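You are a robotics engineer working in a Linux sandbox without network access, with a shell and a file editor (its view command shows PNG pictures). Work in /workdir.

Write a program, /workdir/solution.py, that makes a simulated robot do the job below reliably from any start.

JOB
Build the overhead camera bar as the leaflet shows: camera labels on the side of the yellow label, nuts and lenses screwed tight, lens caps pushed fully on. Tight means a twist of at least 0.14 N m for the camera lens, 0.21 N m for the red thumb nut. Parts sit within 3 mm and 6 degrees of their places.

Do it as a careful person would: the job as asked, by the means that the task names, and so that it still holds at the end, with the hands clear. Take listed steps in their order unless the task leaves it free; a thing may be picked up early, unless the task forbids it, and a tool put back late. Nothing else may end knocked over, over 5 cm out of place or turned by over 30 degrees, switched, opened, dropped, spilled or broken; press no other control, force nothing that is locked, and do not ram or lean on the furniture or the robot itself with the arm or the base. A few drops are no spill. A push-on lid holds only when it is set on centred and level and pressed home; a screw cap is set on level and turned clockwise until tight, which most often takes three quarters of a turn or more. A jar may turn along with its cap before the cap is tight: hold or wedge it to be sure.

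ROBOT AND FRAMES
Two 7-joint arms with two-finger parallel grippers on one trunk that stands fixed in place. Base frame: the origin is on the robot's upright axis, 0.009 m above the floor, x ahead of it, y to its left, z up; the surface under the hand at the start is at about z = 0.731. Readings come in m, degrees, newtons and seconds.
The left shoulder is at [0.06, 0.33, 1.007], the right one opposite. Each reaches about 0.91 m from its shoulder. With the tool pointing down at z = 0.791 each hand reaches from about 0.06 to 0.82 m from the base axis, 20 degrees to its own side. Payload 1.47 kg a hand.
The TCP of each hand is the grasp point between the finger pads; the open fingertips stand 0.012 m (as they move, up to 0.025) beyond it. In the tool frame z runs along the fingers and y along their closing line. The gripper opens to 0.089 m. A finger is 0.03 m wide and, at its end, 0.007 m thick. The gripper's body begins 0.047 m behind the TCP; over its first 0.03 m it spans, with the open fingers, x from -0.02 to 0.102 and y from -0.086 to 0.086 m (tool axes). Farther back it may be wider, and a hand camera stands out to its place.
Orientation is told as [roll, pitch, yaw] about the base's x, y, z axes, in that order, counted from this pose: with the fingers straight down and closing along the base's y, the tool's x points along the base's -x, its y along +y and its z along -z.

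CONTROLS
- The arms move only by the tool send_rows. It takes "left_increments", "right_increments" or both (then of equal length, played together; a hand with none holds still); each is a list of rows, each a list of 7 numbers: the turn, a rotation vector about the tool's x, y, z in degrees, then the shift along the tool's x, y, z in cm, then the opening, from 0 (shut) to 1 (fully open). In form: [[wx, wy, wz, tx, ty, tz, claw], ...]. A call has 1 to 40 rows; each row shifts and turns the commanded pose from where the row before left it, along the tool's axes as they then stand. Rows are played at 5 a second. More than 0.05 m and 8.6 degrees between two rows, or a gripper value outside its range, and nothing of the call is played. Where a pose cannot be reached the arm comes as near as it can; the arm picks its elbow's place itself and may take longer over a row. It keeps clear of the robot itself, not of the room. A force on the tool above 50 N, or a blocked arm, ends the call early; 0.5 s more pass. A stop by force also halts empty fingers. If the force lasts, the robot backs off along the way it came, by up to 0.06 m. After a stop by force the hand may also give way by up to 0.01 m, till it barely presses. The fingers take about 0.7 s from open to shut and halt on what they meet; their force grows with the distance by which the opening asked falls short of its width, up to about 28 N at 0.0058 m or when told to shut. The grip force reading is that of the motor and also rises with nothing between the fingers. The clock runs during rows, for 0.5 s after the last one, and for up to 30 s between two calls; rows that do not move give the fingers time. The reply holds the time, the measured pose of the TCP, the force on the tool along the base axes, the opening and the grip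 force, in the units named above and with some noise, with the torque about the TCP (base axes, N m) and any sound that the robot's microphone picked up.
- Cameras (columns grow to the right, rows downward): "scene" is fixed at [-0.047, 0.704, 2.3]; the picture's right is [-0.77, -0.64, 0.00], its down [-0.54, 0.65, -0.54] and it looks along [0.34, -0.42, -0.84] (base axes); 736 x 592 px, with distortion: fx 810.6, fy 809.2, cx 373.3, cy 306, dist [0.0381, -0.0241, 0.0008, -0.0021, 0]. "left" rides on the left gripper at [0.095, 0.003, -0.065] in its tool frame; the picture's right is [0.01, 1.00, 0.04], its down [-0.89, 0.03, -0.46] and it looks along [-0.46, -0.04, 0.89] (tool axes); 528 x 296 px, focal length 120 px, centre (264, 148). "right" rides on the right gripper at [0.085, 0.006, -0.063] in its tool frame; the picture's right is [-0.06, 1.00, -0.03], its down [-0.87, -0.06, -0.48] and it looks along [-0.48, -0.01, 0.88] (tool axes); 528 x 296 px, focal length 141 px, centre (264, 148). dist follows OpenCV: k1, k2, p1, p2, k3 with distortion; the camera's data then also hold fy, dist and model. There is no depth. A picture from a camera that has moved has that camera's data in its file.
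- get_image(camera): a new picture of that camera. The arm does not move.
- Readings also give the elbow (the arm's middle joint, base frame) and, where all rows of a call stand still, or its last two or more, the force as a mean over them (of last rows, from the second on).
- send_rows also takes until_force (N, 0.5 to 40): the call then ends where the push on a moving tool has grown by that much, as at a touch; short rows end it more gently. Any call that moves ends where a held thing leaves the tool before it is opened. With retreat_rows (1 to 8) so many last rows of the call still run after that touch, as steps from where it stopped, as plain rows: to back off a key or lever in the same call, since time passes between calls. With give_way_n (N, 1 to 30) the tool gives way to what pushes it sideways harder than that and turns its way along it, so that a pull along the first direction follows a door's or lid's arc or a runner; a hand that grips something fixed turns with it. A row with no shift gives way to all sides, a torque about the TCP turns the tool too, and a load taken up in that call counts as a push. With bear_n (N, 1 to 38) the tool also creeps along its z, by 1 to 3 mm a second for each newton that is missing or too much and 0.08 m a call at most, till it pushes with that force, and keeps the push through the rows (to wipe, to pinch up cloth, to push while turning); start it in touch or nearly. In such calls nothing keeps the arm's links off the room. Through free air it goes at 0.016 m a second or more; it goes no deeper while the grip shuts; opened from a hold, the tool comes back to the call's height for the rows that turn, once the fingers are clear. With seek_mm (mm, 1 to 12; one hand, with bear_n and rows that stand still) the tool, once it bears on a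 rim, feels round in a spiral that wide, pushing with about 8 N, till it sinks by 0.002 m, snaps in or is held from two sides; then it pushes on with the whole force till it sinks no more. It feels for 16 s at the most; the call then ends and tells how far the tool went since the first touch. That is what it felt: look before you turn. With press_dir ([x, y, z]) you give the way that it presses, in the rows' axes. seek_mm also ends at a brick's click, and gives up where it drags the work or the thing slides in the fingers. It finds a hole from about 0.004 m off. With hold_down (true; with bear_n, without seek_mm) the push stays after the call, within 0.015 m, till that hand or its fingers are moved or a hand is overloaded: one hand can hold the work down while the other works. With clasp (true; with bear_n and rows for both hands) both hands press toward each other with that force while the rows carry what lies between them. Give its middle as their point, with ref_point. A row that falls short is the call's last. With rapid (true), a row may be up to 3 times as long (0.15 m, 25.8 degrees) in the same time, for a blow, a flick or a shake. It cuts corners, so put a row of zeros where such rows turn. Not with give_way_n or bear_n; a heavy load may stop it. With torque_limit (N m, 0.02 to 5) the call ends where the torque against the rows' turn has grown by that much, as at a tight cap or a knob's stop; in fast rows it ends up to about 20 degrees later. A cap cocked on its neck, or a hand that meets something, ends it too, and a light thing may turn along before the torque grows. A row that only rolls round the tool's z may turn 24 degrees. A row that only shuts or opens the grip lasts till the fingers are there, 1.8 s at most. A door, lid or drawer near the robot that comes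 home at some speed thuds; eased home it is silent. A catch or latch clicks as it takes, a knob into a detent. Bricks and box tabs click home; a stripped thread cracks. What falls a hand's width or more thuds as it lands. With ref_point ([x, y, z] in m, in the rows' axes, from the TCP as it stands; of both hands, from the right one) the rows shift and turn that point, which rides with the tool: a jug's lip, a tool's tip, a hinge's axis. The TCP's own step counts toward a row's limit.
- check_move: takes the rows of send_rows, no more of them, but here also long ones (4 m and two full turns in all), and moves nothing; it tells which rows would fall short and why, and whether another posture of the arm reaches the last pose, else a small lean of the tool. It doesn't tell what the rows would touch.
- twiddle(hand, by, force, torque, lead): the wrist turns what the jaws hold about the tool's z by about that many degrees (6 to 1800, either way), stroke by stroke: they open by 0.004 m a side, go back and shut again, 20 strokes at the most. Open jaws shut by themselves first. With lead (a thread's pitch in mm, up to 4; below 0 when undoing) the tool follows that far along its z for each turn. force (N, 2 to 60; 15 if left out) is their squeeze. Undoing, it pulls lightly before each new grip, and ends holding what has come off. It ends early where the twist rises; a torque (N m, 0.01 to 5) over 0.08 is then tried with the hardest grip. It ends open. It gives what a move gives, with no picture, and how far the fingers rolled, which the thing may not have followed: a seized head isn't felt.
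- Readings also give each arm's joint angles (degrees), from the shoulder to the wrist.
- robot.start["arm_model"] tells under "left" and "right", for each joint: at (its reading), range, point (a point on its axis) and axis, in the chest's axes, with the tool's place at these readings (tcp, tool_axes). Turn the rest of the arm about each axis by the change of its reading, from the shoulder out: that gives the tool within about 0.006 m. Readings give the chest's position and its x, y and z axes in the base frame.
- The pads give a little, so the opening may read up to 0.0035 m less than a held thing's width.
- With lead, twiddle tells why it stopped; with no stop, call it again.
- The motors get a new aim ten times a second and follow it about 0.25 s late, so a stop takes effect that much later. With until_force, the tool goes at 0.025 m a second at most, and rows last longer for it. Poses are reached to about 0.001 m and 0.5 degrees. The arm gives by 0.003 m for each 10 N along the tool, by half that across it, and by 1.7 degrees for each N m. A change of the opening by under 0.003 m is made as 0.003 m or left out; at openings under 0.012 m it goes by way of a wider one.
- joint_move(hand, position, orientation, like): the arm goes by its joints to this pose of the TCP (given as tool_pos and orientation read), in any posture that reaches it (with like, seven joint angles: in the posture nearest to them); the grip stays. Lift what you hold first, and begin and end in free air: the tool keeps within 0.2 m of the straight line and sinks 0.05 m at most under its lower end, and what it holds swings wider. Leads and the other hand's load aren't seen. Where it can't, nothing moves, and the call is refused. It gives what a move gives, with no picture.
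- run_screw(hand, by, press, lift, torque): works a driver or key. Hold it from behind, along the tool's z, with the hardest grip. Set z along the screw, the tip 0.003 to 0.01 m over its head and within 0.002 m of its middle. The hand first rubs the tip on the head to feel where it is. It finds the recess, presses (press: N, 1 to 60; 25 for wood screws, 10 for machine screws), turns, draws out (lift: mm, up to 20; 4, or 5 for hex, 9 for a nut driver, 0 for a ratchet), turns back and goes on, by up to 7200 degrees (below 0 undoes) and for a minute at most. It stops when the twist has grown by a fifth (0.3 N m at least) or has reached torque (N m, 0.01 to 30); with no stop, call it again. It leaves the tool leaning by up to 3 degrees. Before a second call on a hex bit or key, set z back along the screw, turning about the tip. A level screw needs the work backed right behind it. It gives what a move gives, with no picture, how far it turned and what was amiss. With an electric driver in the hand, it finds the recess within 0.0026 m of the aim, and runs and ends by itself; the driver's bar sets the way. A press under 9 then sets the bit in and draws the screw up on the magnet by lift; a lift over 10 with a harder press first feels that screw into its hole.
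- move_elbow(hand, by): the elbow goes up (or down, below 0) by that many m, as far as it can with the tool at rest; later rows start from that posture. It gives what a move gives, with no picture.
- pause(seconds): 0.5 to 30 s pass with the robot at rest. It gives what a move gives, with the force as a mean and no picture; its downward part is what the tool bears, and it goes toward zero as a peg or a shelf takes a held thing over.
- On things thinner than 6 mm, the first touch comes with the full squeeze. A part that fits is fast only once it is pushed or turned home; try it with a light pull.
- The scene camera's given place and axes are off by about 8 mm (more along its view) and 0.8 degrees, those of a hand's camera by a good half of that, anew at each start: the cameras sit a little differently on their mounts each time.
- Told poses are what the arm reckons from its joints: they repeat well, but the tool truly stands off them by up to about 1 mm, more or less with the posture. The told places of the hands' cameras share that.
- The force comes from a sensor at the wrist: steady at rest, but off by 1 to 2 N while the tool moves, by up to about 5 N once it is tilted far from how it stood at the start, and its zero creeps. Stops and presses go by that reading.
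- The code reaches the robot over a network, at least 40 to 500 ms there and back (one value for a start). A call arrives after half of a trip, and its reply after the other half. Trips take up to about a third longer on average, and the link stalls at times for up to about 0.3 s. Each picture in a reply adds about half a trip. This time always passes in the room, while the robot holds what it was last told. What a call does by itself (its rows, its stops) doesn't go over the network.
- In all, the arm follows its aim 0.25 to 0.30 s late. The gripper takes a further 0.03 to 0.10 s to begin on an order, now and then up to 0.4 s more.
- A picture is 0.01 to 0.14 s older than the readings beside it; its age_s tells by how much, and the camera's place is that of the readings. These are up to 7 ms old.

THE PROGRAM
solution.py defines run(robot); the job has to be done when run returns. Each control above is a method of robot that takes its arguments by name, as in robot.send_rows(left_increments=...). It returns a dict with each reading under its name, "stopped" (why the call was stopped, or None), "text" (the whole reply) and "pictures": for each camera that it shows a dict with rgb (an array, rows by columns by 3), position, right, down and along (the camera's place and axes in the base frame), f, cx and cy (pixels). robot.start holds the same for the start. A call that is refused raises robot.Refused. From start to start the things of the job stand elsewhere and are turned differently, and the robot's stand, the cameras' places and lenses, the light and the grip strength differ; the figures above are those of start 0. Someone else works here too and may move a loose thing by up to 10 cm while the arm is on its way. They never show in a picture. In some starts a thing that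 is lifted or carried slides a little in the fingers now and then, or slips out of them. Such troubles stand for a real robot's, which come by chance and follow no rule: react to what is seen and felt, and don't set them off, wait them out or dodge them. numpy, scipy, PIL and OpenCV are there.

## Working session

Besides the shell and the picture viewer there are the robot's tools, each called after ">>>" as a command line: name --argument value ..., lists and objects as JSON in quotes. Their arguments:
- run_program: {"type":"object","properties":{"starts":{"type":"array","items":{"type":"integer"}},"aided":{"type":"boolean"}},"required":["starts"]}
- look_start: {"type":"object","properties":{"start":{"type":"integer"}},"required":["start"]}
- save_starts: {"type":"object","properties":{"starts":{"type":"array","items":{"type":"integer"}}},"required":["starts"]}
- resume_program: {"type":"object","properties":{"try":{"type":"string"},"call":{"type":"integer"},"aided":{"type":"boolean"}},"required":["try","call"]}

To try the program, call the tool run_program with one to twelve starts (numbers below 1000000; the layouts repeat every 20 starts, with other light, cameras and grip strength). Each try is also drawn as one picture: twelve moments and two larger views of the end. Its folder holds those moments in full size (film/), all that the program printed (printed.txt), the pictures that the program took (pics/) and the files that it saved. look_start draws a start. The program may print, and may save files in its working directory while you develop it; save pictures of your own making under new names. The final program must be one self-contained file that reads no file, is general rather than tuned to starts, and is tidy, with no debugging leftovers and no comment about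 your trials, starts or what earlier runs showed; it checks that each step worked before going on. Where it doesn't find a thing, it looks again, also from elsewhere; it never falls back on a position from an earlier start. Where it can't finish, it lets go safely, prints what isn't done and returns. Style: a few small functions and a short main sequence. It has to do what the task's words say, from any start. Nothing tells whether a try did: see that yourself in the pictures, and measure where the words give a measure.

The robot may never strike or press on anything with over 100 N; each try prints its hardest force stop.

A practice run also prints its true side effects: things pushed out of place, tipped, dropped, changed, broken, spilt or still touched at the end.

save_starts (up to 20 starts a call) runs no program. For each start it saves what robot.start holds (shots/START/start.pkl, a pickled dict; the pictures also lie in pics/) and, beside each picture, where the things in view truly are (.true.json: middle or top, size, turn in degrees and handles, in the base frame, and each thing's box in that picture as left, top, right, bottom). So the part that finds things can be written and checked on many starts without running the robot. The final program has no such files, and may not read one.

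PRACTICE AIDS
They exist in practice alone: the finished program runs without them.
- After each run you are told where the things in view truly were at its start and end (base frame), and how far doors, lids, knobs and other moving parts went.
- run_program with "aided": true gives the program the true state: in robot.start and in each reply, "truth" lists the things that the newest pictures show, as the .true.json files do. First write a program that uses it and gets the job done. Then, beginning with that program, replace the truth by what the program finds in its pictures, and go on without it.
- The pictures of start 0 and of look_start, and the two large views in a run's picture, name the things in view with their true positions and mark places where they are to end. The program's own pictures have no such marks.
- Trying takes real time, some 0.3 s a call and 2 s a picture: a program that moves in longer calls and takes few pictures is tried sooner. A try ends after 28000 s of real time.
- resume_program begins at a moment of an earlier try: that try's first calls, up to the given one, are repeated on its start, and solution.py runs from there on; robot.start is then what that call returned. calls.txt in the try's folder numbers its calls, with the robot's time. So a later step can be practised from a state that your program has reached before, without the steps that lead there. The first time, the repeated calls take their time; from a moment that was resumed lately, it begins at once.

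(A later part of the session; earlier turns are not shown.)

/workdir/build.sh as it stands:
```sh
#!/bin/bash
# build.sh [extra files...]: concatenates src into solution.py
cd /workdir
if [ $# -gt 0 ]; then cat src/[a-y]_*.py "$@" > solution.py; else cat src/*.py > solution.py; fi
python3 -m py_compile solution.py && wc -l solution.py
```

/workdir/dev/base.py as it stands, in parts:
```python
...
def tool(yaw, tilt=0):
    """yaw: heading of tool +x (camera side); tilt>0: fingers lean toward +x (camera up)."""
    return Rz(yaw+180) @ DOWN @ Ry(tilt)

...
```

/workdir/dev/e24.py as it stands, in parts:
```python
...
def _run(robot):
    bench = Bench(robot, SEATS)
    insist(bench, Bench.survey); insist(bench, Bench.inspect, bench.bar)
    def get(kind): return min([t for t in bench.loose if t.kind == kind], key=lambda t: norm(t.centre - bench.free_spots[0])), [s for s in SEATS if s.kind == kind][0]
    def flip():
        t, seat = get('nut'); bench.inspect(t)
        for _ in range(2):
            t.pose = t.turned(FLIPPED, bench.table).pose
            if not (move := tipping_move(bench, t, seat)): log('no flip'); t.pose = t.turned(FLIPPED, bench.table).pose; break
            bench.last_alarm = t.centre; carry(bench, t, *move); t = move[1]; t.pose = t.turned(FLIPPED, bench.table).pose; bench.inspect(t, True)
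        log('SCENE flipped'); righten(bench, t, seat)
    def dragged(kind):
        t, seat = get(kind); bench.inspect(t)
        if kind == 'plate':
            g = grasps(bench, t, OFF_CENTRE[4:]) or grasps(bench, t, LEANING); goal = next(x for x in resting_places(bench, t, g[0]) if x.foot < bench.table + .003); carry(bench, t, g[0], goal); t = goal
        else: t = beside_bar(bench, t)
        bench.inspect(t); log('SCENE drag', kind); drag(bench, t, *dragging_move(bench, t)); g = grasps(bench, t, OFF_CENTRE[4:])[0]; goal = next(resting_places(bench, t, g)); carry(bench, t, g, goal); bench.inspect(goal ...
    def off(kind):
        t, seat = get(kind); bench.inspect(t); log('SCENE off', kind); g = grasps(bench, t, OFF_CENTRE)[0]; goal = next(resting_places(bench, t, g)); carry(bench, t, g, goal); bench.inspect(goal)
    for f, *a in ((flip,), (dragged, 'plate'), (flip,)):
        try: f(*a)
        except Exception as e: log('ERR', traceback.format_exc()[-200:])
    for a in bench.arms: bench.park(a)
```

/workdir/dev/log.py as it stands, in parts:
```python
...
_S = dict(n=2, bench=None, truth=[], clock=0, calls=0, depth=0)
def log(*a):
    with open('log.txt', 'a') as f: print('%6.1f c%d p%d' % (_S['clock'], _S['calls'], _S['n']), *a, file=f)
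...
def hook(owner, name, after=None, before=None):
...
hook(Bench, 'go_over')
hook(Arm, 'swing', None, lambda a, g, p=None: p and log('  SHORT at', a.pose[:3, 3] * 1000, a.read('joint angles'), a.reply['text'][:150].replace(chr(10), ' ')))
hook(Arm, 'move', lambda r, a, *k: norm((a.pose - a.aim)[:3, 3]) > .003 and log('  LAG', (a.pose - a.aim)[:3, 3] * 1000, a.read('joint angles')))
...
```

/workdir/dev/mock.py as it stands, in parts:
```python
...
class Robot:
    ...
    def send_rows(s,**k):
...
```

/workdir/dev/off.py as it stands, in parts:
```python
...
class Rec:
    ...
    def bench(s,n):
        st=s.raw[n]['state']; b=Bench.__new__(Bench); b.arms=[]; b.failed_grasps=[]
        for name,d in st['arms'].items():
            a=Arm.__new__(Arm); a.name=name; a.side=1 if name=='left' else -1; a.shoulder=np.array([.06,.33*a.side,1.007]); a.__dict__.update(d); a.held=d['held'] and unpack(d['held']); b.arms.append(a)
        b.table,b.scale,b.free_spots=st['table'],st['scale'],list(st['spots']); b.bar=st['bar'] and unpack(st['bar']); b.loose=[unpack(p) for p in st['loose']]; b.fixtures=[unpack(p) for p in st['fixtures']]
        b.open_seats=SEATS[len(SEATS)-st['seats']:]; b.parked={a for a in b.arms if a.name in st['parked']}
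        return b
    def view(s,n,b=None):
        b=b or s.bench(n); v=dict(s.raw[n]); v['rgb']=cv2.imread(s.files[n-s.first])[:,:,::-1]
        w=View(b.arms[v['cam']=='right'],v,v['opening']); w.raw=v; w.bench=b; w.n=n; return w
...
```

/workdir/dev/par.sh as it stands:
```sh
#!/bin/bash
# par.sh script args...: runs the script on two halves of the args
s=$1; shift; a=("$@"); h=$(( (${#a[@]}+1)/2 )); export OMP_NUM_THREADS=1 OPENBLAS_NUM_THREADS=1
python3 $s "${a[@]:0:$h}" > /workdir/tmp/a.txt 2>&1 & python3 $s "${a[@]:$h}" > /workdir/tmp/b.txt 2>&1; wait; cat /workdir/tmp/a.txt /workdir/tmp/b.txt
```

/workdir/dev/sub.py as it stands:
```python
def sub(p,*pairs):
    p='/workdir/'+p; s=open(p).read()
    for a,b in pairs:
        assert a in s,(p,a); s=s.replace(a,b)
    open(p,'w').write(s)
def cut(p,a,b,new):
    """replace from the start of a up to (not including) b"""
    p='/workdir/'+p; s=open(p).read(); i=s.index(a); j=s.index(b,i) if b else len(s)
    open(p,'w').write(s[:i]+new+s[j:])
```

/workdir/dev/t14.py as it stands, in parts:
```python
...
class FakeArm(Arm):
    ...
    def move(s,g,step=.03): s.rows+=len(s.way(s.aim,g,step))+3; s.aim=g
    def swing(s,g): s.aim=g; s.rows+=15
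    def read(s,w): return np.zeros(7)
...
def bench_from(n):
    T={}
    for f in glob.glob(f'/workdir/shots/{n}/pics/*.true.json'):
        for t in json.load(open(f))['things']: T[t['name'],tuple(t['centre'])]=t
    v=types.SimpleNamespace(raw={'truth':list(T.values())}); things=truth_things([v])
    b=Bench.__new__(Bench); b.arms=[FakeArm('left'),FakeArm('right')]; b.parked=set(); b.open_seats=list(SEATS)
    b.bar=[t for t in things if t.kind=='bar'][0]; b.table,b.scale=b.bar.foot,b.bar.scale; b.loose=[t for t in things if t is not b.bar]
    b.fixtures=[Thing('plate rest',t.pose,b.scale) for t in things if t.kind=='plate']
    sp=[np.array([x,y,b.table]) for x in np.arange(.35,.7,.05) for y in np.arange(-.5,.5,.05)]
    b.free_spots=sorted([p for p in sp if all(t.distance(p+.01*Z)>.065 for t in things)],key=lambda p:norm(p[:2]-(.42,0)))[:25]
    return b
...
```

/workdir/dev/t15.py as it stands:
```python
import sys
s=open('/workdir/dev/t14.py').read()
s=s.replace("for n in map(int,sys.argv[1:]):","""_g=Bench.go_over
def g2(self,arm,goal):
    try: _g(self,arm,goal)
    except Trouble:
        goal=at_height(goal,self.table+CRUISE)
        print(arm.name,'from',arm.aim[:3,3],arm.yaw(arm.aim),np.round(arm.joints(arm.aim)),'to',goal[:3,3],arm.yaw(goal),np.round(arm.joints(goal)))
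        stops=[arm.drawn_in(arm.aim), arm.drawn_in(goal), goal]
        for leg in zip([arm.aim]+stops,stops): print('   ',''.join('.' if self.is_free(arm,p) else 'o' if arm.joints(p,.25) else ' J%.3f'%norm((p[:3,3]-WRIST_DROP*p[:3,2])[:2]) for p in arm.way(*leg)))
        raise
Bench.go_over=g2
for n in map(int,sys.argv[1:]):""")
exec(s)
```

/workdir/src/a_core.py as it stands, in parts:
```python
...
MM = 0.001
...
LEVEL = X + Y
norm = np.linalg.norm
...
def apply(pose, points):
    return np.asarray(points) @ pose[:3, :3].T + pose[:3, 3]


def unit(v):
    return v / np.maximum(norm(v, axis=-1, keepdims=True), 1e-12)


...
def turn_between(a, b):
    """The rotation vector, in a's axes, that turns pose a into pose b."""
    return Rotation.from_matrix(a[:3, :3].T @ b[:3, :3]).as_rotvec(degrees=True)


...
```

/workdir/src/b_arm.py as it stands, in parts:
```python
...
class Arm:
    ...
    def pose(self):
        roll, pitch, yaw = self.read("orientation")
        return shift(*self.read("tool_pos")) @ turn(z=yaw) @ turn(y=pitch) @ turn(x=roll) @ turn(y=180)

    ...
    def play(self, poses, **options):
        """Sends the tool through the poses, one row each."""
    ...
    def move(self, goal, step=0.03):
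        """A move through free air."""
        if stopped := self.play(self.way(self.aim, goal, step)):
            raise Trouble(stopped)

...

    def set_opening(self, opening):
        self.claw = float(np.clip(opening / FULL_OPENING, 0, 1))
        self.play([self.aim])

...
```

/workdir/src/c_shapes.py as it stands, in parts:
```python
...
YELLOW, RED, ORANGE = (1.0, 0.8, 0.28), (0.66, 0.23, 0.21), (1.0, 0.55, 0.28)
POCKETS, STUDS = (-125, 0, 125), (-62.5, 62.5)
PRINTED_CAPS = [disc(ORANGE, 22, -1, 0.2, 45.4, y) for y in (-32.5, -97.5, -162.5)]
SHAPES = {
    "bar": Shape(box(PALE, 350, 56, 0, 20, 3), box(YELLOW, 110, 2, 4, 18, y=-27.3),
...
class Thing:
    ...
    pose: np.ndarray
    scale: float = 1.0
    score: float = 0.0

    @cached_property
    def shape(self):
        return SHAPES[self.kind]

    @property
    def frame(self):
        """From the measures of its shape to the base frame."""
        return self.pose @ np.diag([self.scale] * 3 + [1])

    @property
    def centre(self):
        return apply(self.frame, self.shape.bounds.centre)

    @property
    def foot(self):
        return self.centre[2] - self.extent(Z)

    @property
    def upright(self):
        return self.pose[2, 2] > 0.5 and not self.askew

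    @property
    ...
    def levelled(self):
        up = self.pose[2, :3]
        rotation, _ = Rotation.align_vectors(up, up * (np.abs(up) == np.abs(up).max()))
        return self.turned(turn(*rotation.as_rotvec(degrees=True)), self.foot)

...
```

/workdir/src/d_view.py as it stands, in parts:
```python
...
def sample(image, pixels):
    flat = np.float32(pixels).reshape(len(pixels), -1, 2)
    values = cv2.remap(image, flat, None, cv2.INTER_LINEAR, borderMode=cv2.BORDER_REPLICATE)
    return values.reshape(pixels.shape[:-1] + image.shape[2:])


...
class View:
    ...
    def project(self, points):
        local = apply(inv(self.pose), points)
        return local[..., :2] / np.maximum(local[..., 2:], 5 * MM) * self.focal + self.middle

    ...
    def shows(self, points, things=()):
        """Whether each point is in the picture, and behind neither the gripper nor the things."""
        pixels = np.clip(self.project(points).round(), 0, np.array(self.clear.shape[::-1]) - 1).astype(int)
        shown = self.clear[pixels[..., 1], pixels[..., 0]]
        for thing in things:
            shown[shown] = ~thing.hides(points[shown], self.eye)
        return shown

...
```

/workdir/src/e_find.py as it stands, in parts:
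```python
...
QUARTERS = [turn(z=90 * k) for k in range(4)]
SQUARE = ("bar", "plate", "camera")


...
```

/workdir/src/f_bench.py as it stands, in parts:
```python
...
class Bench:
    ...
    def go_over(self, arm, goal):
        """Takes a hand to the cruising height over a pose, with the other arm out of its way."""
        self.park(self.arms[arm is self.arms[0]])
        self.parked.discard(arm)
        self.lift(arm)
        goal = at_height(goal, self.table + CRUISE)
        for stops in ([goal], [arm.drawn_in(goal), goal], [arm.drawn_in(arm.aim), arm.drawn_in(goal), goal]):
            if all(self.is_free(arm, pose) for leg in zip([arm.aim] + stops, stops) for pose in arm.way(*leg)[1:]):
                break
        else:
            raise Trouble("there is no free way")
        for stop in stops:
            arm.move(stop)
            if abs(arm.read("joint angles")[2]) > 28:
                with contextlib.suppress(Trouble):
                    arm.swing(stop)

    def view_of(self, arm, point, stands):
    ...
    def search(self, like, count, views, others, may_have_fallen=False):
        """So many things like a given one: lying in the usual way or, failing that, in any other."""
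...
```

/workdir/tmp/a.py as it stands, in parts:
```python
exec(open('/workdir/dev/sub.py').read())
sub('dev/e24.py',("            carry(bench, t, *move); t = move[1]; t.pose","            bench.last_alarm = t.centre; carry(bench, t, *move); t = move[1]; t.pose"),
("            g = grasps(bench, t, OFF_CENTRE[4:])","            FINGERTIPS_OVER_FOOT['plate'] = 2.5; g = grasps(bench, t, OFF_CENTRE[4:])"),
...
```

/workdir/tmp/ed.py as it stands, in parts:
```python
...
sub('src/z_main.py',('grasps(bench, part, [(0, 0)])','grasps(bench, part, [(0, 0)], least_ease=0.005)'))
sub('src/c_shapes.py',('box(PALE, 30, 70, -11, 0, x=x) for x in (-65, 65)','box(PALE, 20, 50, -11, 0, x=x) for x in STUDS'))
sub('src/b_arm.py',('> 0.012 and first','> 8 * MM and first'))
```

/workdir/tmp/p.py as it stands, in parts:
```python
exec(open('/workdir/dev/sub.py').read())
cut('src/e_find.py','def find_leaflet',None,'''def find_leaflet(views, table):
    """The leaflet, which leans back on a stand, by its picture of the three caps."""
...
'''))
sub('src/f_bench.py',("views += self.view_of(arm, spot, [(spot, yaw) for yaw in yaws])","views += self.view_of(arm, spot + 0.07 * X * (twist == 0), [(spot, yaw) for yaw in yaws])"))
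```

```bash
cd /workdir && python3 - <<'E'
exec(open('/workdir/dev/sub.py').read())
sub('dev/t14.py',("    def swing(s,g)","    def play(s,p): s.aim=p[-1]; s.rows+=len(p)\n    def swing(s,g)"),("b.parked=set();","b.parked=set(); b.failed_grasps=[];"))
E
time dev/par.sh dev/t15.py $(seq 0 19) | cut -c1-200; time dev/par.sh dev/t26.py 028_start140 028_start141 028_start143 028_start144 | cut -c1-600
```

```text
0 6s sim 841 cam l0|cam l0|cam l0 r0|spa r0|spa l0|pla l15|len l-30t r0|len l15 l-30t r0|len l-30t r0|rin r0|rin r0|rin(v2) r35 r0|cap r0|cap r0|cap r0
1 7s sim 840 cam l0|cam l0|cam l0|spa l0|spa l0|pla l15|len l-30t l0|len l0 l-35t l0|len l-35t l0|rin l0|rin l15 l0|rin r0|cap l0|cap r0|cap r15 l0
2 8s sim 849 cam l15 l0|cam l0|cam l0|spa l0|spa l0|pla r-25|len r0 r-30t l0|len l-30t l0|len l-30t r0|rin r0 l0|rin l0|rin r0|cap r0 l0|cap r0|cap r0
3 5s sim 771 cam l0|cam l0|cam l0|spa l0|spa l15 r0|pla r0|len l-30t l0|len l-35t l0|len l-35t l0|rin l0|rin r0|rin r0|cap l0|cap r0|cap r0
4 7s sim 823 cam l0|cam l15 l0|cam l0|spa(v2) l25 l0|spa l0|pla r0|len r0 l-30t l0|len l25 l-30t l0|len l-35t l0|rin l0|rin r0|rin r0|cap l0|cap r0|cap r0
5 6s sim 825 cam l0|cam l0|cam(v1) l45 r0|spa l0|spa l0|pla l0|len(v2) l15 l-30t l0|len l-30t l0|len l-35t l0|rin(v2) r15 l0|rin r0|rin r0|cap l0|cap r0|cap r0
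6 6s sim 903 cam l0|cam l15 l0|cam l15 r0|spa r0|spa r0|pla r0|len l-30t l0|len l-30t r0|len l-30t r0|rin r0|rin r0|rin r15 r0|cap r0|cap r0|cap(v2) r55 r0
7 9s sim 984 cam r15 r0|cam(v2) l15 r0|cam(v2) l0 r0|spa(v2) r25 r0|spa l0 r0|pla r-15|len r0 l-30t r0|len l0 l-30t r0|len l-30t r0|rin r15 r0|rin r0|rin r0|cap r0|cap r0|cap r0
8 9s sim 933 cam(v2) r25 r0|cam r0|cam l0 r0|spa(v2) l15 r0|spa l0 r0|pla r0|len(v2) l0 l-30t l0|len l-30t r0|len l-15 r-30t r0|rin r0|rin r0|rin r15 r0|cap r0|cap r0|cap r0
9 7s sim 888 cam l0|cam l0 r0|cam l15 r0|spa r15 l0|spa r0|pla(v2) r35|len(v2) l-30t r0|len l-30t r0|len l-30t r0|rin r0|rin r0|rin r0|cap l0|cap r0|cap r15 r0
10 8s sim 878 cam l0|cam l0|cam l0|spa l15 l0|spa l0|pla l15|len l-30t l0|len l0 l-30t l0|len l-30t r0|rin r25 l0|rin r0 l0|rin r0|cap l0|cap r0 l0|cap r0
11 10s sim 941 cam l0|cam l25 l0|cam l15 r0|spa l0|spa l0|pla l15|len l0 l-30t l0|len l-30t l0|len(v2) l25 l-30t r0|rin l0|rin r0 l0|rin r0|cap r15 l0|cap l0|cap(v2) r25 l0
12 8s sim 895 cam r0|cam l0|cam l15 l0|spa r15 l0|spa l0|pla l0|len l-30t l0|len l-15 r-30t r0|len l-30t l0|rin l0|rin r0|rin r0 l0|cap(v2) r0|cap r0|cap r-15 l0
13 9s sim 908 cam l0|cam r0|cam l0 r0|spa r0|spa(v2) l25 l0|pla l35|len l0 l-30t l0|len r-30t r0|len r-30t r0|rin l0|rin r0|rin(v2) r35 r0|cap l15 l0|cap r0|cap r0
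14 5s sim 807 cam r0|cam r0|cam l0|spa l0|spa l0|pla r0|len(v2) r55t l0|len(v2) l25 l-30t r0|len l-30t r0|rin r0|rin r0|rin r0|cap r15 l0|cap r0|cap r0
15 6s sim 789 cam l0|cam l15 r0|cam l0|spa l0|spa l0|pla r0|len l-30t r0|len l-30t l0|len l-30t l0|rin r0|rin r0|rin r15 l0|cap r0|cap r0|cap r0
16 7s sim 901 cam l0|cam(v2) l15 r0|cam r0|spa r0|spa l0|pla r0|len l0 l-30t l0|len l0 l-30t r0|len(v2) l25 r-30t r0|rin l0|rin r0|rin r0|cap r0 l0|cap r0|cap r0
17 9s sim 951 cam(v2) r25 r0|cam l0|cam l0|spa l0|spa l0|pla r0|len l0 l-30t l0|len l0 r-30t r0|len l25 r-30t l0|rin r0|rin r0|rin r0 l0|cap l0|cap l0|cap r-15 l0
18 8s sim 895 cam l0|cam l0|cam l15 r0|spa l0|spa l0|pla r0|len r0 l-30t l0|len l-35t l0|len r25 l-35t l0|rin r0|rin r0|rin r25 r0|cap r0|cap r0|cap r0
19 8s sim 924 cam r0|cam l0 r0|cam l0|spa l0 r0|spa(v1) l45 r0|pla l25|len r-30t r0|len r0 r-30t r0|len l-30t l0|rin r15 r0|rin r0|rin r0|cap r0|cap r0|cap(v2) r25 r0
140 34 27s 
141 34 29s 
143 34 28s 
144 32 18s 
real	1m20.183s
user	2m29.387s
sys	0m0.062s

real	0m56.272s
user	1m41.327s
sys	0m0.102s
```

```bash
cd /workdir && python3 - <<'E'
exec(open('/workdir/dev/sub.py').read())
sub('dev/e24.py',("    def flip():\n        t, seat = get('nut')","    def flip(kind):\n        t, seat = get(kind)"),
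("((flip,), (dragged, 'plate'), (flip,))","((flip, 'nut'), (flip, 'cap'), (dragged, 'plate'), (flip, 'spacer'), (flip, 'nut'))"))
E
./build.sh src/z_main.py dev/log.py dev/e24.py
```

```text
1640 solution.py
```

>>> run_program --starts '[174,175,185]' --aided true

```text
start 174: the program ran to its end; ended at 977 s after 451 calls; force stops 0; side effects: none; picture: runs/037_start174/film.png
truly, at the start (base frame, m): camera bar middle [0.524, -0.114, 0.775], turned -118.0 degrees; clamp plate middle [0.684, -0.079, 0.755], turned 66.0 degrees; blue camera middle [0.536, 0.121, 0.762], turned -173.0 degrees; ring light middle [0.752, -0.216, 0.747], turned -178.0 degrees; orange lens cap middle [0.619, -0.31, 0.746], turned 51.0 degrees; blue camera middle [0.641, 0.331, 0.762], turned 132.0 degrees; ring light middle [0.385, -0.481, 0.747], turned 130.0 degrees; orange lens cap middle [0.528, -0.511, 0.746], turned -83.0 degrees; blue camera middle [0.485, 0.183, 0.762], turned -103.0 degrees; ring light middle [0.745, -0.448, 0.747], turned -121.0 degrees; orange lens cap middle [0.765, -0.141, 0.746], turned 69.0 degrees; bar spacer middle [0.521, 0.402, 0.755], turned 178.0 degrees; bar spacer middle [0.667, 0.172, 0.755], turned 71.0 degrees; camera lens middle [0.79, 0.078, 0.756], turned -15.0 degrees; camera lens middle [0.486, 0.259, 0.756], turned -118.0 degrees; camera lens middle [0.787, -0.021, 0.756], turned 75.0 degrees
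truly, at the end (base frame, m): camera bar middle [0.524, -0.114, 0.775], turned -118.0 degrees; clamp plate middle [0.685, -0.079, 0.755], turned -114.0 degrees; blue camera middle [0.536, 0.121, 0.762], turned -173.0 degrees; ring light middle [0.752, -0.216, 0.747], turned -178.0 degrees; orange lens cap middle [0.399, 0.007, 0.746], turned 81.0 degrees; blue camera middle [0.641, 0.331, 0.762], turned 132.0 degrees; ring light middle [0.385, -0.481, 0.747], turned 130.0 degrees; orange lens cap middle [0.528, -0.511, 0.746], turned -83.0 degrees; blue camera middle [0.485, 0.183, 0.762], turned -103.0 degrees; ring light middle [0.745, -0.448, 0.747], turned -121.0 degrees; orange lens cap middle [0.765, -0.141, 0.746], turned 69.0 degrees; bar spacer middle [0.521, 0.402, 0.755], turned 178.0 degrees; bar spacer middle [0.447, -0.043, 0.755], turned -109.0 degrees; camera lens middle [0.79, 0.078, 0.756], turned -15.0 degrees; camera lens middle [0.486, 0.259, 0.756], turned -118.0 degrees; camera lens middle [0.787, -0.021, 0.756], turned 75.0 degrees
end clock 977.4 real 720 cpu 95

start 175: the program ran to its end; ended at 1009 s after 377 calls; force stops 0; side effects: none; picture: runs/037_start175/film.png
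truly, at the start (base frame, m): camera bar middle [0.564, -0.018, 0.772], turned -97.0 degrees; clamp plate middle [0.701, -0.048, 0.751], turned 83.0 degrees; blue camera middle [0.385, 0.259, 0.758], turned 111.0 degrees; ring light middle [0.742, -0.502, 0.743], turned -90.0 degrees; orange lens cap middle [0.501, 0.003, 0.742], turned 141.0 degrees; blue camera middle [0.717, 0.262, 0.758], turned -19.0 degrees; ring light middle [0.425, -0.273, 0.743], turned 179.0 degrees; orange lens cap middle [0.629, -0.086, 0.742], turned -51.0 degrees; blue camera middle [0.784, 0.22, 0.758], turned 138.0 degrees; ring light middle [0.625, -0.265, 0.743], turned -121.0 degrees; orange lens cap middle [0.688, -0.267, 0.742], turned 137.0 degrees; bar spacer middle [0.636, 0.08, 0.751], turned 96.0 degrees; bar spacer middle [0.523, 0.437, 0.751], turned -1.0 degrees; camera lens middle [0.754, 0.444, 0.752], turned 87.0 degrees; camera lens middle [0.59, 0.271, 0.752], turned -138.0 degrees; camera lens middle [0.609, 0.344, 0.752], turned 108.0 degrees
truly, at the end (base frame, m): camera bar middle [0.564, -0.018, 0.772], turned -97.0 degrees; clamp plate middle [0.701, -0.046, 0.751], turned -96.0 degrees; blue camera middle [0.385, 0.259, 0.758], turned 111.0 degrees; ring light middle [0.742, -0.502, 0.743], turned -90.0 degrees; orange lens cap middle [0.396, 0.058, 0.742], turned 91.0 degrees; blue camera middle [0.717, 0.262, 0.758], turned -19.0 degrees; ring light middle [0.425, -0.273, 0.743], turned 179.0 degrees; orange lens cap middle [0.629, -0.086, 0.742], turned -51.0 degrees; blue camera middle [0.784, 0.22, 0.758], turned 138.0 degrees; ring light middle [0.625, -0.265, 0.743], turned -121.0 degrees; orange lens cap middle [0.688, -0.267, 0.742], turned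 137.0 degrees; bar spacer middle [0.449, 0.107, 0.751], turned -56.0 degrees; bar spacer middle [0.523, 0.437, 0.751], turned -1.0 degrees; camera lens middle [0.754, 0.444, 0.752], turned 87.0 degrees; camera lens middle [0.59, 0.271, 0.752], turned -138.0 degrees; camera lens middle [0.609, 0.344, 0.752], turned 108.0 degrees
end clock 1009.1 real 722 cpu 101

start 185: the program ran to its end; ended at 657 s after 275 calls; force stops 0; side effects: none; picture: runs/037_start185/film.png
truly, at the start (base frame, m): camera bar middle [0.487, 0.059, 0.769], turned 127.0 degrees; clamp plate middle [0.669, 0.054, 0.75], turned 83.0 degrees; blue camera middle [0.89, 0.223, 0.756], turned -154.0 degrees; ring light middle [0.76, -0.163, 0.742], turned -1.0 degrees; orange lens cap middle [0.668, -0.503, 0.741], turned -171.0 degrees; blue camera middle [0.704, 0.294, 0.756], turned 60.0 degrees; ring light middle [0.712, -0.353, 0.742], turned -65.0 degrees; orange lens cap middle [0.648, -0.175, 0.741], turned -165.0 degrees; blue camera middle [0.445, 0.271, 0.756], turned -27.0 degrees; ring light middle [0.587, -0.423, 0.742], turned -68.0 degrees; orange lens cap middle [0.508, -0.163, 0.741], turned 68.0 degrees; bar spacer middle [0.619, 0.326, 0.749], turned 170.0 degrees; bar spacer middle [0.61, 0.376, 0.749], turned 119.0 degrees; camera lens middle [0.64, 0.481, 0.75], turned -17.0 degrees; camera lens middle [0.754, 0.042, 0.75], turned 150.0 degrees; camera lens middle [0.722, 0.391, 0.75], turned -67.0 degrees
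truly, at the end (base frame, m): camera bar middle [0.487, 0.059, 0.769], turned 127.0 degrees; clamp plate middle [0.665, 0.049, 0.75], turned 81.0 degrees; blue camera middle [0.89, 0.223, 0.756], turned -154.0 degrees; ring light middle [0.76, -0.163, 0.742], turned -1.0 degrees; orange lens cap middle [0.668, -0.503, 0.741], turned -171.0 degrees; blue camera middle [0.704, 0.294, 0.756], turned 60.0 degrees; ring light middle [0.712, -0.353, 0.742], turned -65.0 degrees; orange lens cap middle [0.648, -0.175, 0.741], turned -165.0 degrees; blue camera middle [0.445, 0.271, 0.756], turned -27.0 degrees; ring light middle [0.587, -0.423, 0.742], turned -68.0 degrees; orange lens cap middle [0.447, -0.043, 0.741], turned -99.0 degrees; bar spacer middle [0.619, 0.326, 0.749], turned 170.0 degrees; bar spacer middle [0.61, 0.376, 0.749], turned 119.0 degrees; camera lens middle [0.64, 0.481, 0.75], turned -17.0 degrees; camera lens middle [0.754, 0.042, 0.75], turned 150.0 degrees; camera lens middle [0.722, 0.391, 0.75], turned -67.0 degrees
end clock 656.6 real 507 cpu 114
```

```bash
cd /workdir && for s in 174 175 185; do echo == $s; grep -v '^      ' runs/037_start$s/log.txt | sed -E 's/ J \[.*//; s/ err .*//; s/^ *[0-9.]+ c[0-9]+ //; s/ \[[-0-9. ]*\]$//' | cut -c1-110 | tail -n +5 | awk '{printf "%s; ", $0} END {print ""}' | sed 's/inspect //g; s/  */ /g'; done
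```

```text
== 174
p50 nut [ 507.6 -394. 747.9] up1 h27 sc0.59 ; p51 TROUBLE in pick the grip missed the nut; p51 ERR n f; try: r = inner(*a, **k); File "solution.py", line 1303, in pick; raise Trouble(f"the grip missed the {thing.kind}"); <run_path>.Trouble: the grip missed the nut; ; p54 cap [ 617.9 -310.6 745.5] up1 h-11 sc0.69; p55 picked right lean -30 90 w 36.7/36.6; p58 cap [395.5 57.5 758. ] up0 h-64 sc0.62; p59 picked left lean -35 90 w 36.7/36.5; p62 cap [397.8 7.1 745.5] up-1 h174 sc0.51; p62 SCENE flipped; p65 cap [397.8 7. 745.5] up-1 h154 sc0.52; p66 picked right lean -30 90 w 36.7/36.6; p69 cap [395.5 60.2 758. ] up0 h-75 sc0.45; p69 LAG [ 1. 0.8 -3.1]; p70 picked left lean -30 90 w 37.1/36.5; p73 cap [448.6 6.2 745.5] up-1 h-30 sc0.51; p74 picked left lean -30 90 w 36.4/36.5; p77 cap [445. 4.6 758. ] up0 h82 sc0.48; p78 picked right lean -30 90 w 36.7/36.5; p81 cap [398.3 6.9 745.5] up1 h-152 sc0.73; p81 OK righted; p84 plate [682.8 -79.3 754.6] up1 h66 sc0.69; p85 picked right lean 0 0 w 44.9/44.3; p88 plate [398.8 105.5 742.1] up1 h-33 sc0.74; p88 SCENE drag plate; p88 DRAG plate right [-14.1 -5.1 0. ] lean 0; p89 ! send_rows None [420.2 79.2 769. ] [1.2, 1.1, 4.3] 0.0; p92 plate [387.6 101.2 742.1] up1 h146 sc0.69; p93 picked right lean 0 0 w 44.9/44.3; p96 plate [683.9 -79.1 754.6] up1 h66 sc0.68; p99 spacer [667.2 172.4 754.2] up1 h-4 sc0.52; p100 picked left lean -30 90 w 16.3/16.8; p100 TROUBLE in swing joint_move was refused: it found no way there; nothing moved; p103 spacer [446.9 -39.6 748.2] up-0 h69 sc0.33; p104 picked left lean -30 90 w 16.0/16.9; p107 spacer [446.4 -42.9 754.2] up1 h56 sc0.49; p107 SCENE flipped; p110 spacer [446.7 -42.7 754.2] up1 h50 sc0.49; p110 OK righted; p116 nut [ 456.9 -424.5 747.9] up1 h1 sc0.58 ; p117 picked right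 lean -30 90 w 25.8/25.8; p120 nut [393.9 104.5 752.7] up-0 h-59 sc0.48; p121 picked left lean -35 90 w 25.2/25.8; p124 nut [449. 57. 747.9] up-1 h-46 sc0.28; p124 SCENE flipped; p127 nut [449.2 56.6 747.9] up-1 h31 sc0.28; p128 picked right lean -30 90 w 25.8/26.0; p131 nut [392.3 102.6 752.7] up-0 h122 sc0.42; p132 picked left lean -35 90 w 25.2/26.0; p135 nut [449.3 56.6 747.9] up1 h-139 sc0.50; p135 OK righted; 
== 175
p50 nut [ 408.9 -426.4 744.4] up1 h-129 sc0.43; p50 no flip; p50 SCENE flipped; p53 nut [ 409. -426.5 744.4] up1 h133 sc0.45 ; p53 OK righted; p56 cap [500.4 4.1 741.9] up1 h-66 sc0.62; p57 picked right lean -30 90 w 38.3/37.9; p60 cap [400. 6.1 754.9] up0 h-64 sc0.50; p61 picked right lean -30 90 w 38.0/38.1; p64 cap [399.7 57. 741.9] up-1 h159 sc0.51; p64 SCENE flipped; p67 cap [399.6 57. 741.9] up-1 h137 sc0.49; p68 picked right lean -30 90 w 37.6/38.2; p71 cap [384.4 -2.6 754.9] up0 h124 sc0.47; p72 picked right lean -30 90 w 38.0/38.1; p72 LAG [-2.9 0.7 2.2]; p72 LAG [-2.8 2.2 -0. ]; p73 LAG [-2.8 1.3 -0. ]; p74 LAG [-2.8 1.3 -0.1]; p75 cap [395.2 59.4 741.9] up1 h145 sc0.61; p75 OK righted; p75 LAG [-2.6 1.7 0.3]; p76 LAG [-2.6 2.2 0.4]; p77 LAG [-3.3 2.2 0.9]; p78 plate [700.6 -45.3 750.9] up1 h83 sc0.57; p78 LAG [-2.6 1.6 -0.4]; p79 picked right lean 0 0 w 46.4/46.2; p79 LAG [-3.2 1.8 1. ]; p79 LAG [-2.6 1.9 1.9]; p82 plate [348.9 -40.4 738.4] up1 h23 sc0.64; p82 SCENE drag plate; p82 DRAG plate right [ 2.6 -14.8 0. ] lean -15; p83 ! send_rows None [384.6 -40.3 768.2] [-0.5, 1.5, 2.6] 0.0; p86 plate [351.4 -51.8 738.4] up1 h22 sc0.65; p87 picked right lean 0 0 w 46.4/46.2; p90 plate [700.7 -44.1 750.9] up1 h84 sc0.46; p93 spacer [635. 81.2 750.9] up1 h60 sc0.54; p94 picked left lean -30 90 w 18.0/17.7; p97 spacer [397.7 -42.5 744.7] up-0 h-159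 sc0.61; p98 picked right lean -30 90 w 16.7/17.7; p101 spacer [448.8 108. 750.9] up1 h47 sc0.54; p101 SCENE flipped; p104 spacer [448.4 108.2 750.9] up1 h38 sc0.57; p104 OK righted; p107 nut [ 409. -426.5 744.4] up1 h35 sc0.48; p108 picked right lean -35 90 w 27.2/27.1; p111 nut [400.7 -25.9 749.4] up0 h-71 sc0.26; p112 picked right lean -30 90 w 24.8/27.0; p115 nut [351.8 100.8 744.4] up-1 h-95 sc0.26; p115 SCENE flipped; p118 nut [351.6 100.4 744.4] up-1 h-64 sc0.22 ; p119 picked left lean -30 90 w 27.2/27.1; p122 nut [412.3 -77.3 744.4] up1 h-5 sc0.55 ; p122 OK righted; 
== 185
p50 nut [ 580.3 -312.4 743.2] up1 h-39 sc0.47; p50 no flip; p50 SCENE flipped; p53 nut [ 580.4 -312.2 743.2] up1 h-82 sc0.42; p53 OK righted; p56 cap [ 508.5 -163.4 740.9] up1 h-52 sc0.71; p57 picked right lean 55 -90 w 35.6/35.5; p60 cap [406.9 -14.6 740.9] up-1 h-159 sc0.60; p61 picked right lean 55 -90 w 35.6/35.4; p64 cap [397.2 7.3 753.1] up-0 h120 sc0.56; p64 SCENE flipped; p67 cap [397.2 7.2 753.1] up-0 h119 sc0.57; p68 picked right lean -30 90 w 35.3/35.6; p71 cap [447.1 -41.8 740.9] up1 h-6 sc0.70; p71 OK righted; p74 plate [669. 53.6 750.1] up1 h83 sc0.67; p75 picked right lean 0 0 w 43.2/43.1; p75 ! send_rows stopped in row 7 (right hand): the held thing left the tool; the commanded pose is now the m; p75 TROUBLE in move stopped in row 7 (right hand): the held thing left the tool; the commanded pose is now the; p81 plate [665.4 48.1 750.1] up1 h81 sc0.68; p81 ERR ^^^^^^^^; File "solution.py", line 197, in move; raise Trouble(stopped); <run_path>.Trouble: stopped in row 7 (right hand): the held thing left the tool; the commanded pose is now the; ; p84 spacer [618.8 326. 749.3] up1 h39 sc0.52; p84 no flip; p84 SCENE flipped; p87 spacer [618.9 326.1 749.3] up1 h28 sc0.55; p87 OK righted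; p90 nut [ 580.6 -312.3 743.2] up1 h-125 sc0.43 ; p91 picked right lean -30 90 w 24.8/25.3; p94 nut [546.4 207.6 747.9] up0 h-63 sc0.30; p95 picked left lean -35 90 w 24.8/25.2; p95 ! send_rows stopped in row 23 (left hand): the held thing left the tool; the commanded pose is now the m; p95 TROUBLE in move stopped in row 23 (left hand): the held thing left the tool; the commanded pose is now the; p101 nut [409.7 -57.1 743.2] up-1 h-44 sc0.25; p101 ERR ^^^^^^^^; File "solution.py", line 197, in move; raise Trouble(stopped); <run_path>.Trouble: stopped in row 23 (left hand): the held thing left the tool; the commanded pose is now the; ; 
```

```bash
cd /workdir && grep -n -E ' p7[1-9] ' runs/037_start175/log.txt | cut -c1-200; grep -c LAG runs/02[78]*/log.txt runs/033*/log.txt | tr '\n' ' '
```

```text
37: 451.3 c181 p71 inspect cap [384.4  -2.6 754.9] up0 h124 sc0.47 err [-0.6  1.4 -0.1] yaw 0 tilt 90
38: 468.2 c186 p72  picked right lean -30 90 w 38.0/38.1 [-0.4 -0.5 -0.1] J [ 42.7  28.4  17.1 116.5 -41.8  58.7 -35.2]
39: 471.0 c187 p72   LAG [-2.9  0.7  2.2] [ 40.7  13.9  20.8 113.5 -32.7  72.1 -46.5]
40: 488.3 c192 p72   LAG [-2.8  2.2 -0. ] [   6.6   22.2   21.4  116.3   57.6   67.8 -132.1]
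41: 495.8 c195 p73   LAG [-2.8  1.3 -0. ] [ 38.3  17.7   1.4 106.3  -0.4  55.8   9.2]
42: 500.3 c197 p74   LAG [-2.8  1.3 -0.1] [ 48.9  -8.1   6.7 138.3   1.2  49.5 122.9]
43: 500.3 c198 p75 inspect cap [395.2  59.4 741.9] up1 h145 sc0.61 err [-0.8  1.4 -0.1] yaw 0 tilt 0
44: 500.3 c198 p75 OK righted
45: 504.8 c199 p75   LAG [-2.6  1.7  0.3] [ 34.9  24.1 -11.2  97.4   5.5  58.9 100.6]
46: 509.6 c201 p76   LAG [-2.6  2.2  0.4] [18.2 46.6  4.2 65.3 -6.5 53.6 12.1]
47: 513.7 c203 p77   LAG [-3.3  2.2  0.9] [ 20.7  38.9  17.4  75.2 -11.6  67.8 -26.6]
48: 513.7 c204 p78 inspect plate [700.6 -45.3 750.9] up1 h83 sc0.57 err [-0.4  2.7 -0.1] yaw 0 tilt 0
49: 519.3 c205 p78   LAG [-2.6  1.6 -0.4] [  8.2  45.3  17.9  64.8 -13.   71.8 -58.1]
50: 530.0 c209 p79  picked right lean 0 0 w 46.4/46.2 [-0.5 -1.1  5.3] J [  8.6  53.1  15.8  72.1 -15.5  56.3 -56.2]
51: 532.9 c210 p79   LAG [-3.2  1.8  1. ] [  8.5  45.1  17.6  64.8 -13.   72.  -58. ]
52: 537.1 c211 p79   LAG [-2.6  1.9  1.9] [ 20.5 -21.4  28.7 147.7  12.5  52.1  16.3]
runs/027_start125/log.txt:1 runs/027_start126/log.txt:2 runs/027_start130/log.txt:1 runs/027_start131/log.txt:2 runs/027_start132/log.txt:2 runs/027_start133/log.txt:0 runs/027_start134/log.txt:1 runs/027_start135/log.txt:2 runs/027_start136/log.txt:1 runs/027_start137/log.txt:2 runs/027_start138/log.txt:2 runs/027_start139/log.txt:3 runs/028_start140/log.txt:2 runs/028_start141/log.txt:3 runs/028_start142/log.txt:0 runs/028_start143/log.txt:1 runs/028_start144/log.txt:3 runs/028_start147/log.txt:4 runs/028_start148/log.txt:2 runs/028_start149/log.txt:2 runs/028_start160/log.txt:3 runs/028_start161/log.txt:2 runs/028_start162/log.txt:4 runs/028_start168/log.txt:2 runs/033_start170/log.txt:2 runs/033_start171/log.txt:4 runs/033_start172/log.txt:0 runs/033_start173/log.txt:2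 runs/033_start174/log.txt:2 runs/033_start175/log.txt:0 runs/033_start176/log.txt:0 runs/033_start177/log.txt:4 runs/033_start178/log.txt:1 runs/033_start179/log.txt:3 runs/033_start185/log.txt:1 runs/033_start187/log.txt:2 
```

```bash
cd /workdir && python3 - <<'E'
import re,glob,numpy as np
L=[]
for f in sorted(glob.glob('runs/02[78]*/log.txt')+glob.glob('runs/033*/log.txt')):
    for l in open(f):
        m=re.search(r' lag \[([^\]]*)\]',l)
        if m:
            v=np.array(m.group(1).split(),float); L.append(np.linalg.norm(v[:2]))
            if L[-1]>1.7: print(f[5:17],l[:18],v)
print(len(L),np.percentile(L,[50,75,90,95,99,100]))
E
python3 - <<'E'
exec(open('/workdir/dev/sub.py').read())
sub('src/c_shapes.py',
('''    @property
    def askew(self):
        return np.abs(self.pose[2, :3]).max() < 0.99999
''','''    @property
    def level_up(self):
        """The direction, in its own axes, that would be up if it settled on a level top."""
        up = self.pose[2, :3]
        return unit(up * (LEVEL if self.lying and self.kind not in SQUARE else np.abs(up) == np.abs(up).max()))

    @property
    def askew(self):
        return self.pose[2, :3] @ self.level_up < 0.99999
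'''),
('''        up = self.pose[2, :3]
        rotation, _ = Rotation.align_vectors(up, up * (np.abs(up) == np.abs(up).max()))
''','''        rotation, _ = Rotation.align_vectors(self.pose[2, :3], self.level_up)
'''),
('''POCKETS, STUDS = (-125, 0, 125), (-62.5, 62.5)
''','''POCKETS, STUDS = (-125, 0, 125), (-62.5, 62.5)
SQUARE = ("bar", "plate", "camera")
'''))
sub('src/e_find.py',('SQUARE = ("bar", "plate", "camera")\n',''))
E
cat > dev/e26.py <<'E'
def run(robot):
    print(robot.start['text'][:700])
E
./build.sh dev/e26.py; sed -n 180,188p runs/037_start175/calls.txt
```

```text
027_start126 2180.7 c774 p224   [-2.3  0.4 -0.5]
027_start135 1179.0 c469 p149   [1.5 1.2 0.3]
027_start136 1313.8 c466 p149   [1.2 1.5 1.1]
027_start139 2500.8 c755 p228   [1.7 0.5 0.3]
028_start148 2485.1 c790 p240   [-1.8 -0.8  0.5]
033_start170 4231.8 c1723 p556  [ 1.4 -1.1  0. ]
033_start177  506.0 c254 p91    [0.4 1.7 0.1]
538 [0.5        0.70710678 1.00498756 1.21655251 1.76254006 2.33452351]
1418 solution.py
180 451.3 s send_rows
181 451.9 s get_image
182 457.6 s send_rows
183 462.2 s send_rows
184 462.7 s get_image
185 466.2 s send_rows
186 468.2 s send_rows
187 471.0 s send_rows
188 474.7 s send_rows
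```

```bash
cd /workdir && cat > dev/e26.py <<'E'
def run(robot):
    def show(r): print(r['text'][:200].split('left_')[0].replace('\n',' '), '|', r.get('stopped'), r['right_tool_pos'], r['right_orientation'], r['right_force'])
    show(robot.start)
    show(robot.send_rows(right_increments=[[0]*6+[.585]]*3))
    show(robot.send_rows(right_increments=[[0]*7]))
    show(robot.send_rows(right_increments=[[0]*7]*3))
E
./build.sh dev/e26.py; cat > tmp/q.py <<'E'
exec(open('/workdir/dev/off.py').read())
r=Rec('037_start175')
for n in (70,71,72,73):
    v=r.view(n); a=r.raw[n]['state']['arms']['right']['aim']; print(n,r.raw[n]['cam'],(v.tool[:3,3]*1000).round(1),(a[:3,3]*1000).round(1),turn_between(v.tool,a).round(2))
E
python3 tmp/q.py
```

```text
1422 solution.py
70 right [386.9  81.8 895.8] [389.1  81.8 895.8] [-0.06 -0.08 -0.04]
71 right [ 421.1 -114.9  895.7] [ 422.9 -115.1  895.8] [-0.23 -0.01  0.04]
72 right [372.   13.2 806.7] [374.4  12.6 805.9] [-0.2  -0.24 -0.01]
73 right [363.  117.4 896.4] [365.5 116.  895.8] [ 0.03 -0.27  0.12]
```

>>> resume_program --try "037_start175" --call 185 --aided true

```text
start 175: the program ran to its end; ended at 472 s after 3 calls; force stops 0; side effects: rig cover0 is still touched; picture: runs/038_start175/film.png
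truly, at the start (base frame, m): camera bar middle [0.564, -0.018, 0.772], turned -97.0 degrees; clamp plate middle [0.701, -0.048, 0.751], turned 83.0 degrees; blue camera middle [0.385, 0.259, 0.758], turned 111.0 degrees; ring light middle [0.742, -0.502, 0.743], turned -90.0 degrees; orange lens cap middle [0.501, 0.003, 0.742], turned 141.0 degrees; blue camera middle [0.717, 0.262, 0.758], turned -19.0 degrees; ring light middle [0.425, -0.273, 0.743], turned 179.0 degrees; orange lens cap middle [0.629, -0.086, 0.742], turned -51.0 degrees; blue camera middle [0.784, 0.22, 0.758], turned 138.0 degrees; ring light middle [0.625, -0.265, 0.743], turned -121.0 degrees; orange lens cap middle [0.688, -0.267, 0.742], turned 137.0 degrees; bar spacer middle [0.636, 0.08, 0.751], turned 96.0 degrees; bar spacer middle [0.523, 0.437, 0.751], turned -1.0 degrees; camera lens middle [0.754, 0.444, 0.752], turned 87.0 degrees; camera lens middle [0.59, 0.271, 0.752], turned -138.0 degrees; camera lens middle [0.609, 0.344, 0.752], turned 108.0 degrees
truly, at the end (base frame, m): camera bar middle [0.564, -0.018, 0.772], turned -97.0 degrees; clamp plate middle [0.701, -0.048, 0.751], turned 83.0 degrees; blue camera middle [0.385, 0.259, 0.758], turned 111.0 degrees; ring light middle [0.742, -0.502, 0.743], turned -90.0 degrees; orange lens cap middle [0.384, -0.005, 0.755], turned 35.0 degrees; blue camera middle [0.717, 0.262, 0.758], turned -19.0 degrees; ring light middle [0.425, -0.273, 0.743], turned 179.0 degrees; orange lens cap middle [0.629, -0.086, 0.742], turned -51.0 degrees; blue camera middle [0.784, 0.22, 0.758], turned 138.0 degrees; ring light middle [0.625, -0.265, 0.743], turned -121.0 degrees; orange lens cap middle [0.688, -0.267, 0.742], turned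 137.0 degrees; bar spacer middle [0.636, 0.08, 0.751], turned 96.0 degrees; bar spacer middle [0.523, 0.437, 0.751], turned -1.0 degrees; camera lens middle [0.754, 0.444, 0.752], turned 87.0 degrees; camera lens middle [0.59, 0.271, 0.752], turned -138.0 degrees; camera lens middle [0.609, 0.344, 0.752], turned 108.0 degrees
clock: 466.2  | None [0.3718, 0.0137, 0.7667] [-0.2, -29.9, -56.4] [-0.5, -0.7, 0.0]
clock: 467.8  | None [0.3718, 0.0138, 0.7671] [-0.2, -29.9, -56.4] [-0.5, -0.5, -0.1]
clock: 469.8  | None [0.3718, 0.0137, 0.7671] [-0.2, -29.9, -56.4] [-0.4, -0.5, 0.0]
clock: 471.4  | None [0.3718, 0.0137, 0.7671] [-0.2, -29.9, -56.4] [-0.4, -0.7, 0.0]
```

```bash
cd /workdir && python3 - <<'E'
exec(open('/workdir/dev/sub.py').read())
sub('src/f_bench.py',
('''            arm.move(stop)
            if abs(arm.read("joint angles")[2]) > 28:
                with contextlib.suppress(Trouble):
                    arm.swing(stop)
''','''            arm.move(stop)
            with contextlib.suppress(Trouble):
                arm.straighten()
'''))
sub('src/b_arm.py',
('''    def set_opening(self, opening):''','''    def straighten(self):
        """Puts right an elbow that has wandered aside, or a commanded pose that has crept off the aim."""
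        angles = self.read("joint angles").tolist()
        if abs(angles[2]) > 28:
            self.swing(self.aim)
        elif norm((self.pose - self.aim)[:3, 3]) > 1.7 * MM:
            self.swing(self.aim, angles)

    def set_opening(self, opening):'''))
sub('dev/log.py',("hook(Arm, 'swing', None, lambda a, g, p=None: p and log(","hook(Arm, 'swing', lambda r, a, g, p=None: p and _S.get('sync') is not None and log('  sync', _S['sync'], (a.pose - g)[:3, 3] * 1000), lambda a, g, p=None: _S.update(sync=(a.pose - g)[:3, 3] * 1000 if g is a.aim else None) or p and g is not a.aim and log("))
E
./build.sh src/z_main.py dev/log.py; python3 dev/t26.py 028_start140; python3 dev/t15.py 3 | cut -c1-200
```

```text
1606 solution.py
140 34 16s 
Traceback (most recent call last):
  File "/workdir/dev/t15.py", line 14, in <module>
    exec(s)
    ~~~~^^^
  File "<string>", line 42, in <module>
  File "/workdir/src/f_bench.py", line 102, in look_round
    views += self.view_of(arm, thing.centre, stands)
             ~~~~~~~~~~~~^^^^^^^^^^^^^^^^^^^^^^^^^^^
  File "/workdir/src/f_bench.py", line 89, in view_of
    self.go_over(arm, pose)
    ~~~~~~~~~~~~^^^^^^^^^^^
  File "<string>", line 26, in g2
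  File "/workdir/src/f_bench.py", line 80, in go_over
    arm.straighten()
    ~~~~~~~~~~~~~~^^
  File "/workdir/src/b_arm.py", line 137, in straighten
    elif norm((self.pose - self.aim)[:3, 3]) > 1.7 * MM:
               ^^^^^^^^^
  File "/workdir/src/b_arm.py", line 30, in pose
    roll, pitch, yaw = self.read("orientation")
    ^^^^^^^^^^^^^^^^
ValueError: too many values to unpack (expected 3)
```

```bash
cd /workdir && python3 - <<'E'
exec(open('/workdir/dev/sub.py').read())
sub('dev/t14.py',("    def swing(s,g)","    def straighten(s): pass\n    def swing(s,g)"))
E
cat > tmp/q.py <<'E'
exec(open('/workdir/dev/off.py').read())
import re
ims=[]
for run in ['028_start140','028_start141','028_start149','028_start160','028_start161','027_start130','027_start133','027_start125']:
    r=Rec(run); n=int(re.search(r'p(\d+) survey',open(r.dir+'/log.txt').read()).group(1))
    b=r.bench(n+1); views=[r.view(k,b) for k in range(r.first,n+1)]
    L=b.fixtures[0]
    g=np.mgrid[.32:-.0:-.001,.205:-.205:-.001,0:1][...,0].transpose(1,2,0); P=apply(L.frame,g)
    tot=np.zeros(P.shape[:2])+1e-9; col=np.zeros(P.shape)
    for v in views:
        w=v.shows(P)/norm(P-v.eye,axis=-1)**16*1e-12; col+=w[...,None]*sample(v.rgb,v.project(P)); tot+=w
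    ims.append(np.uint8(col/tot[...,None]))
im=np.vstack([np.hstack(ims[:4]),np.hstack(ims[4:])]); cv2.imwrite('/workdir/tmp/m.png',im[...,::-1])
E
python3 tmp/q.py
```

```text
(no output)
```

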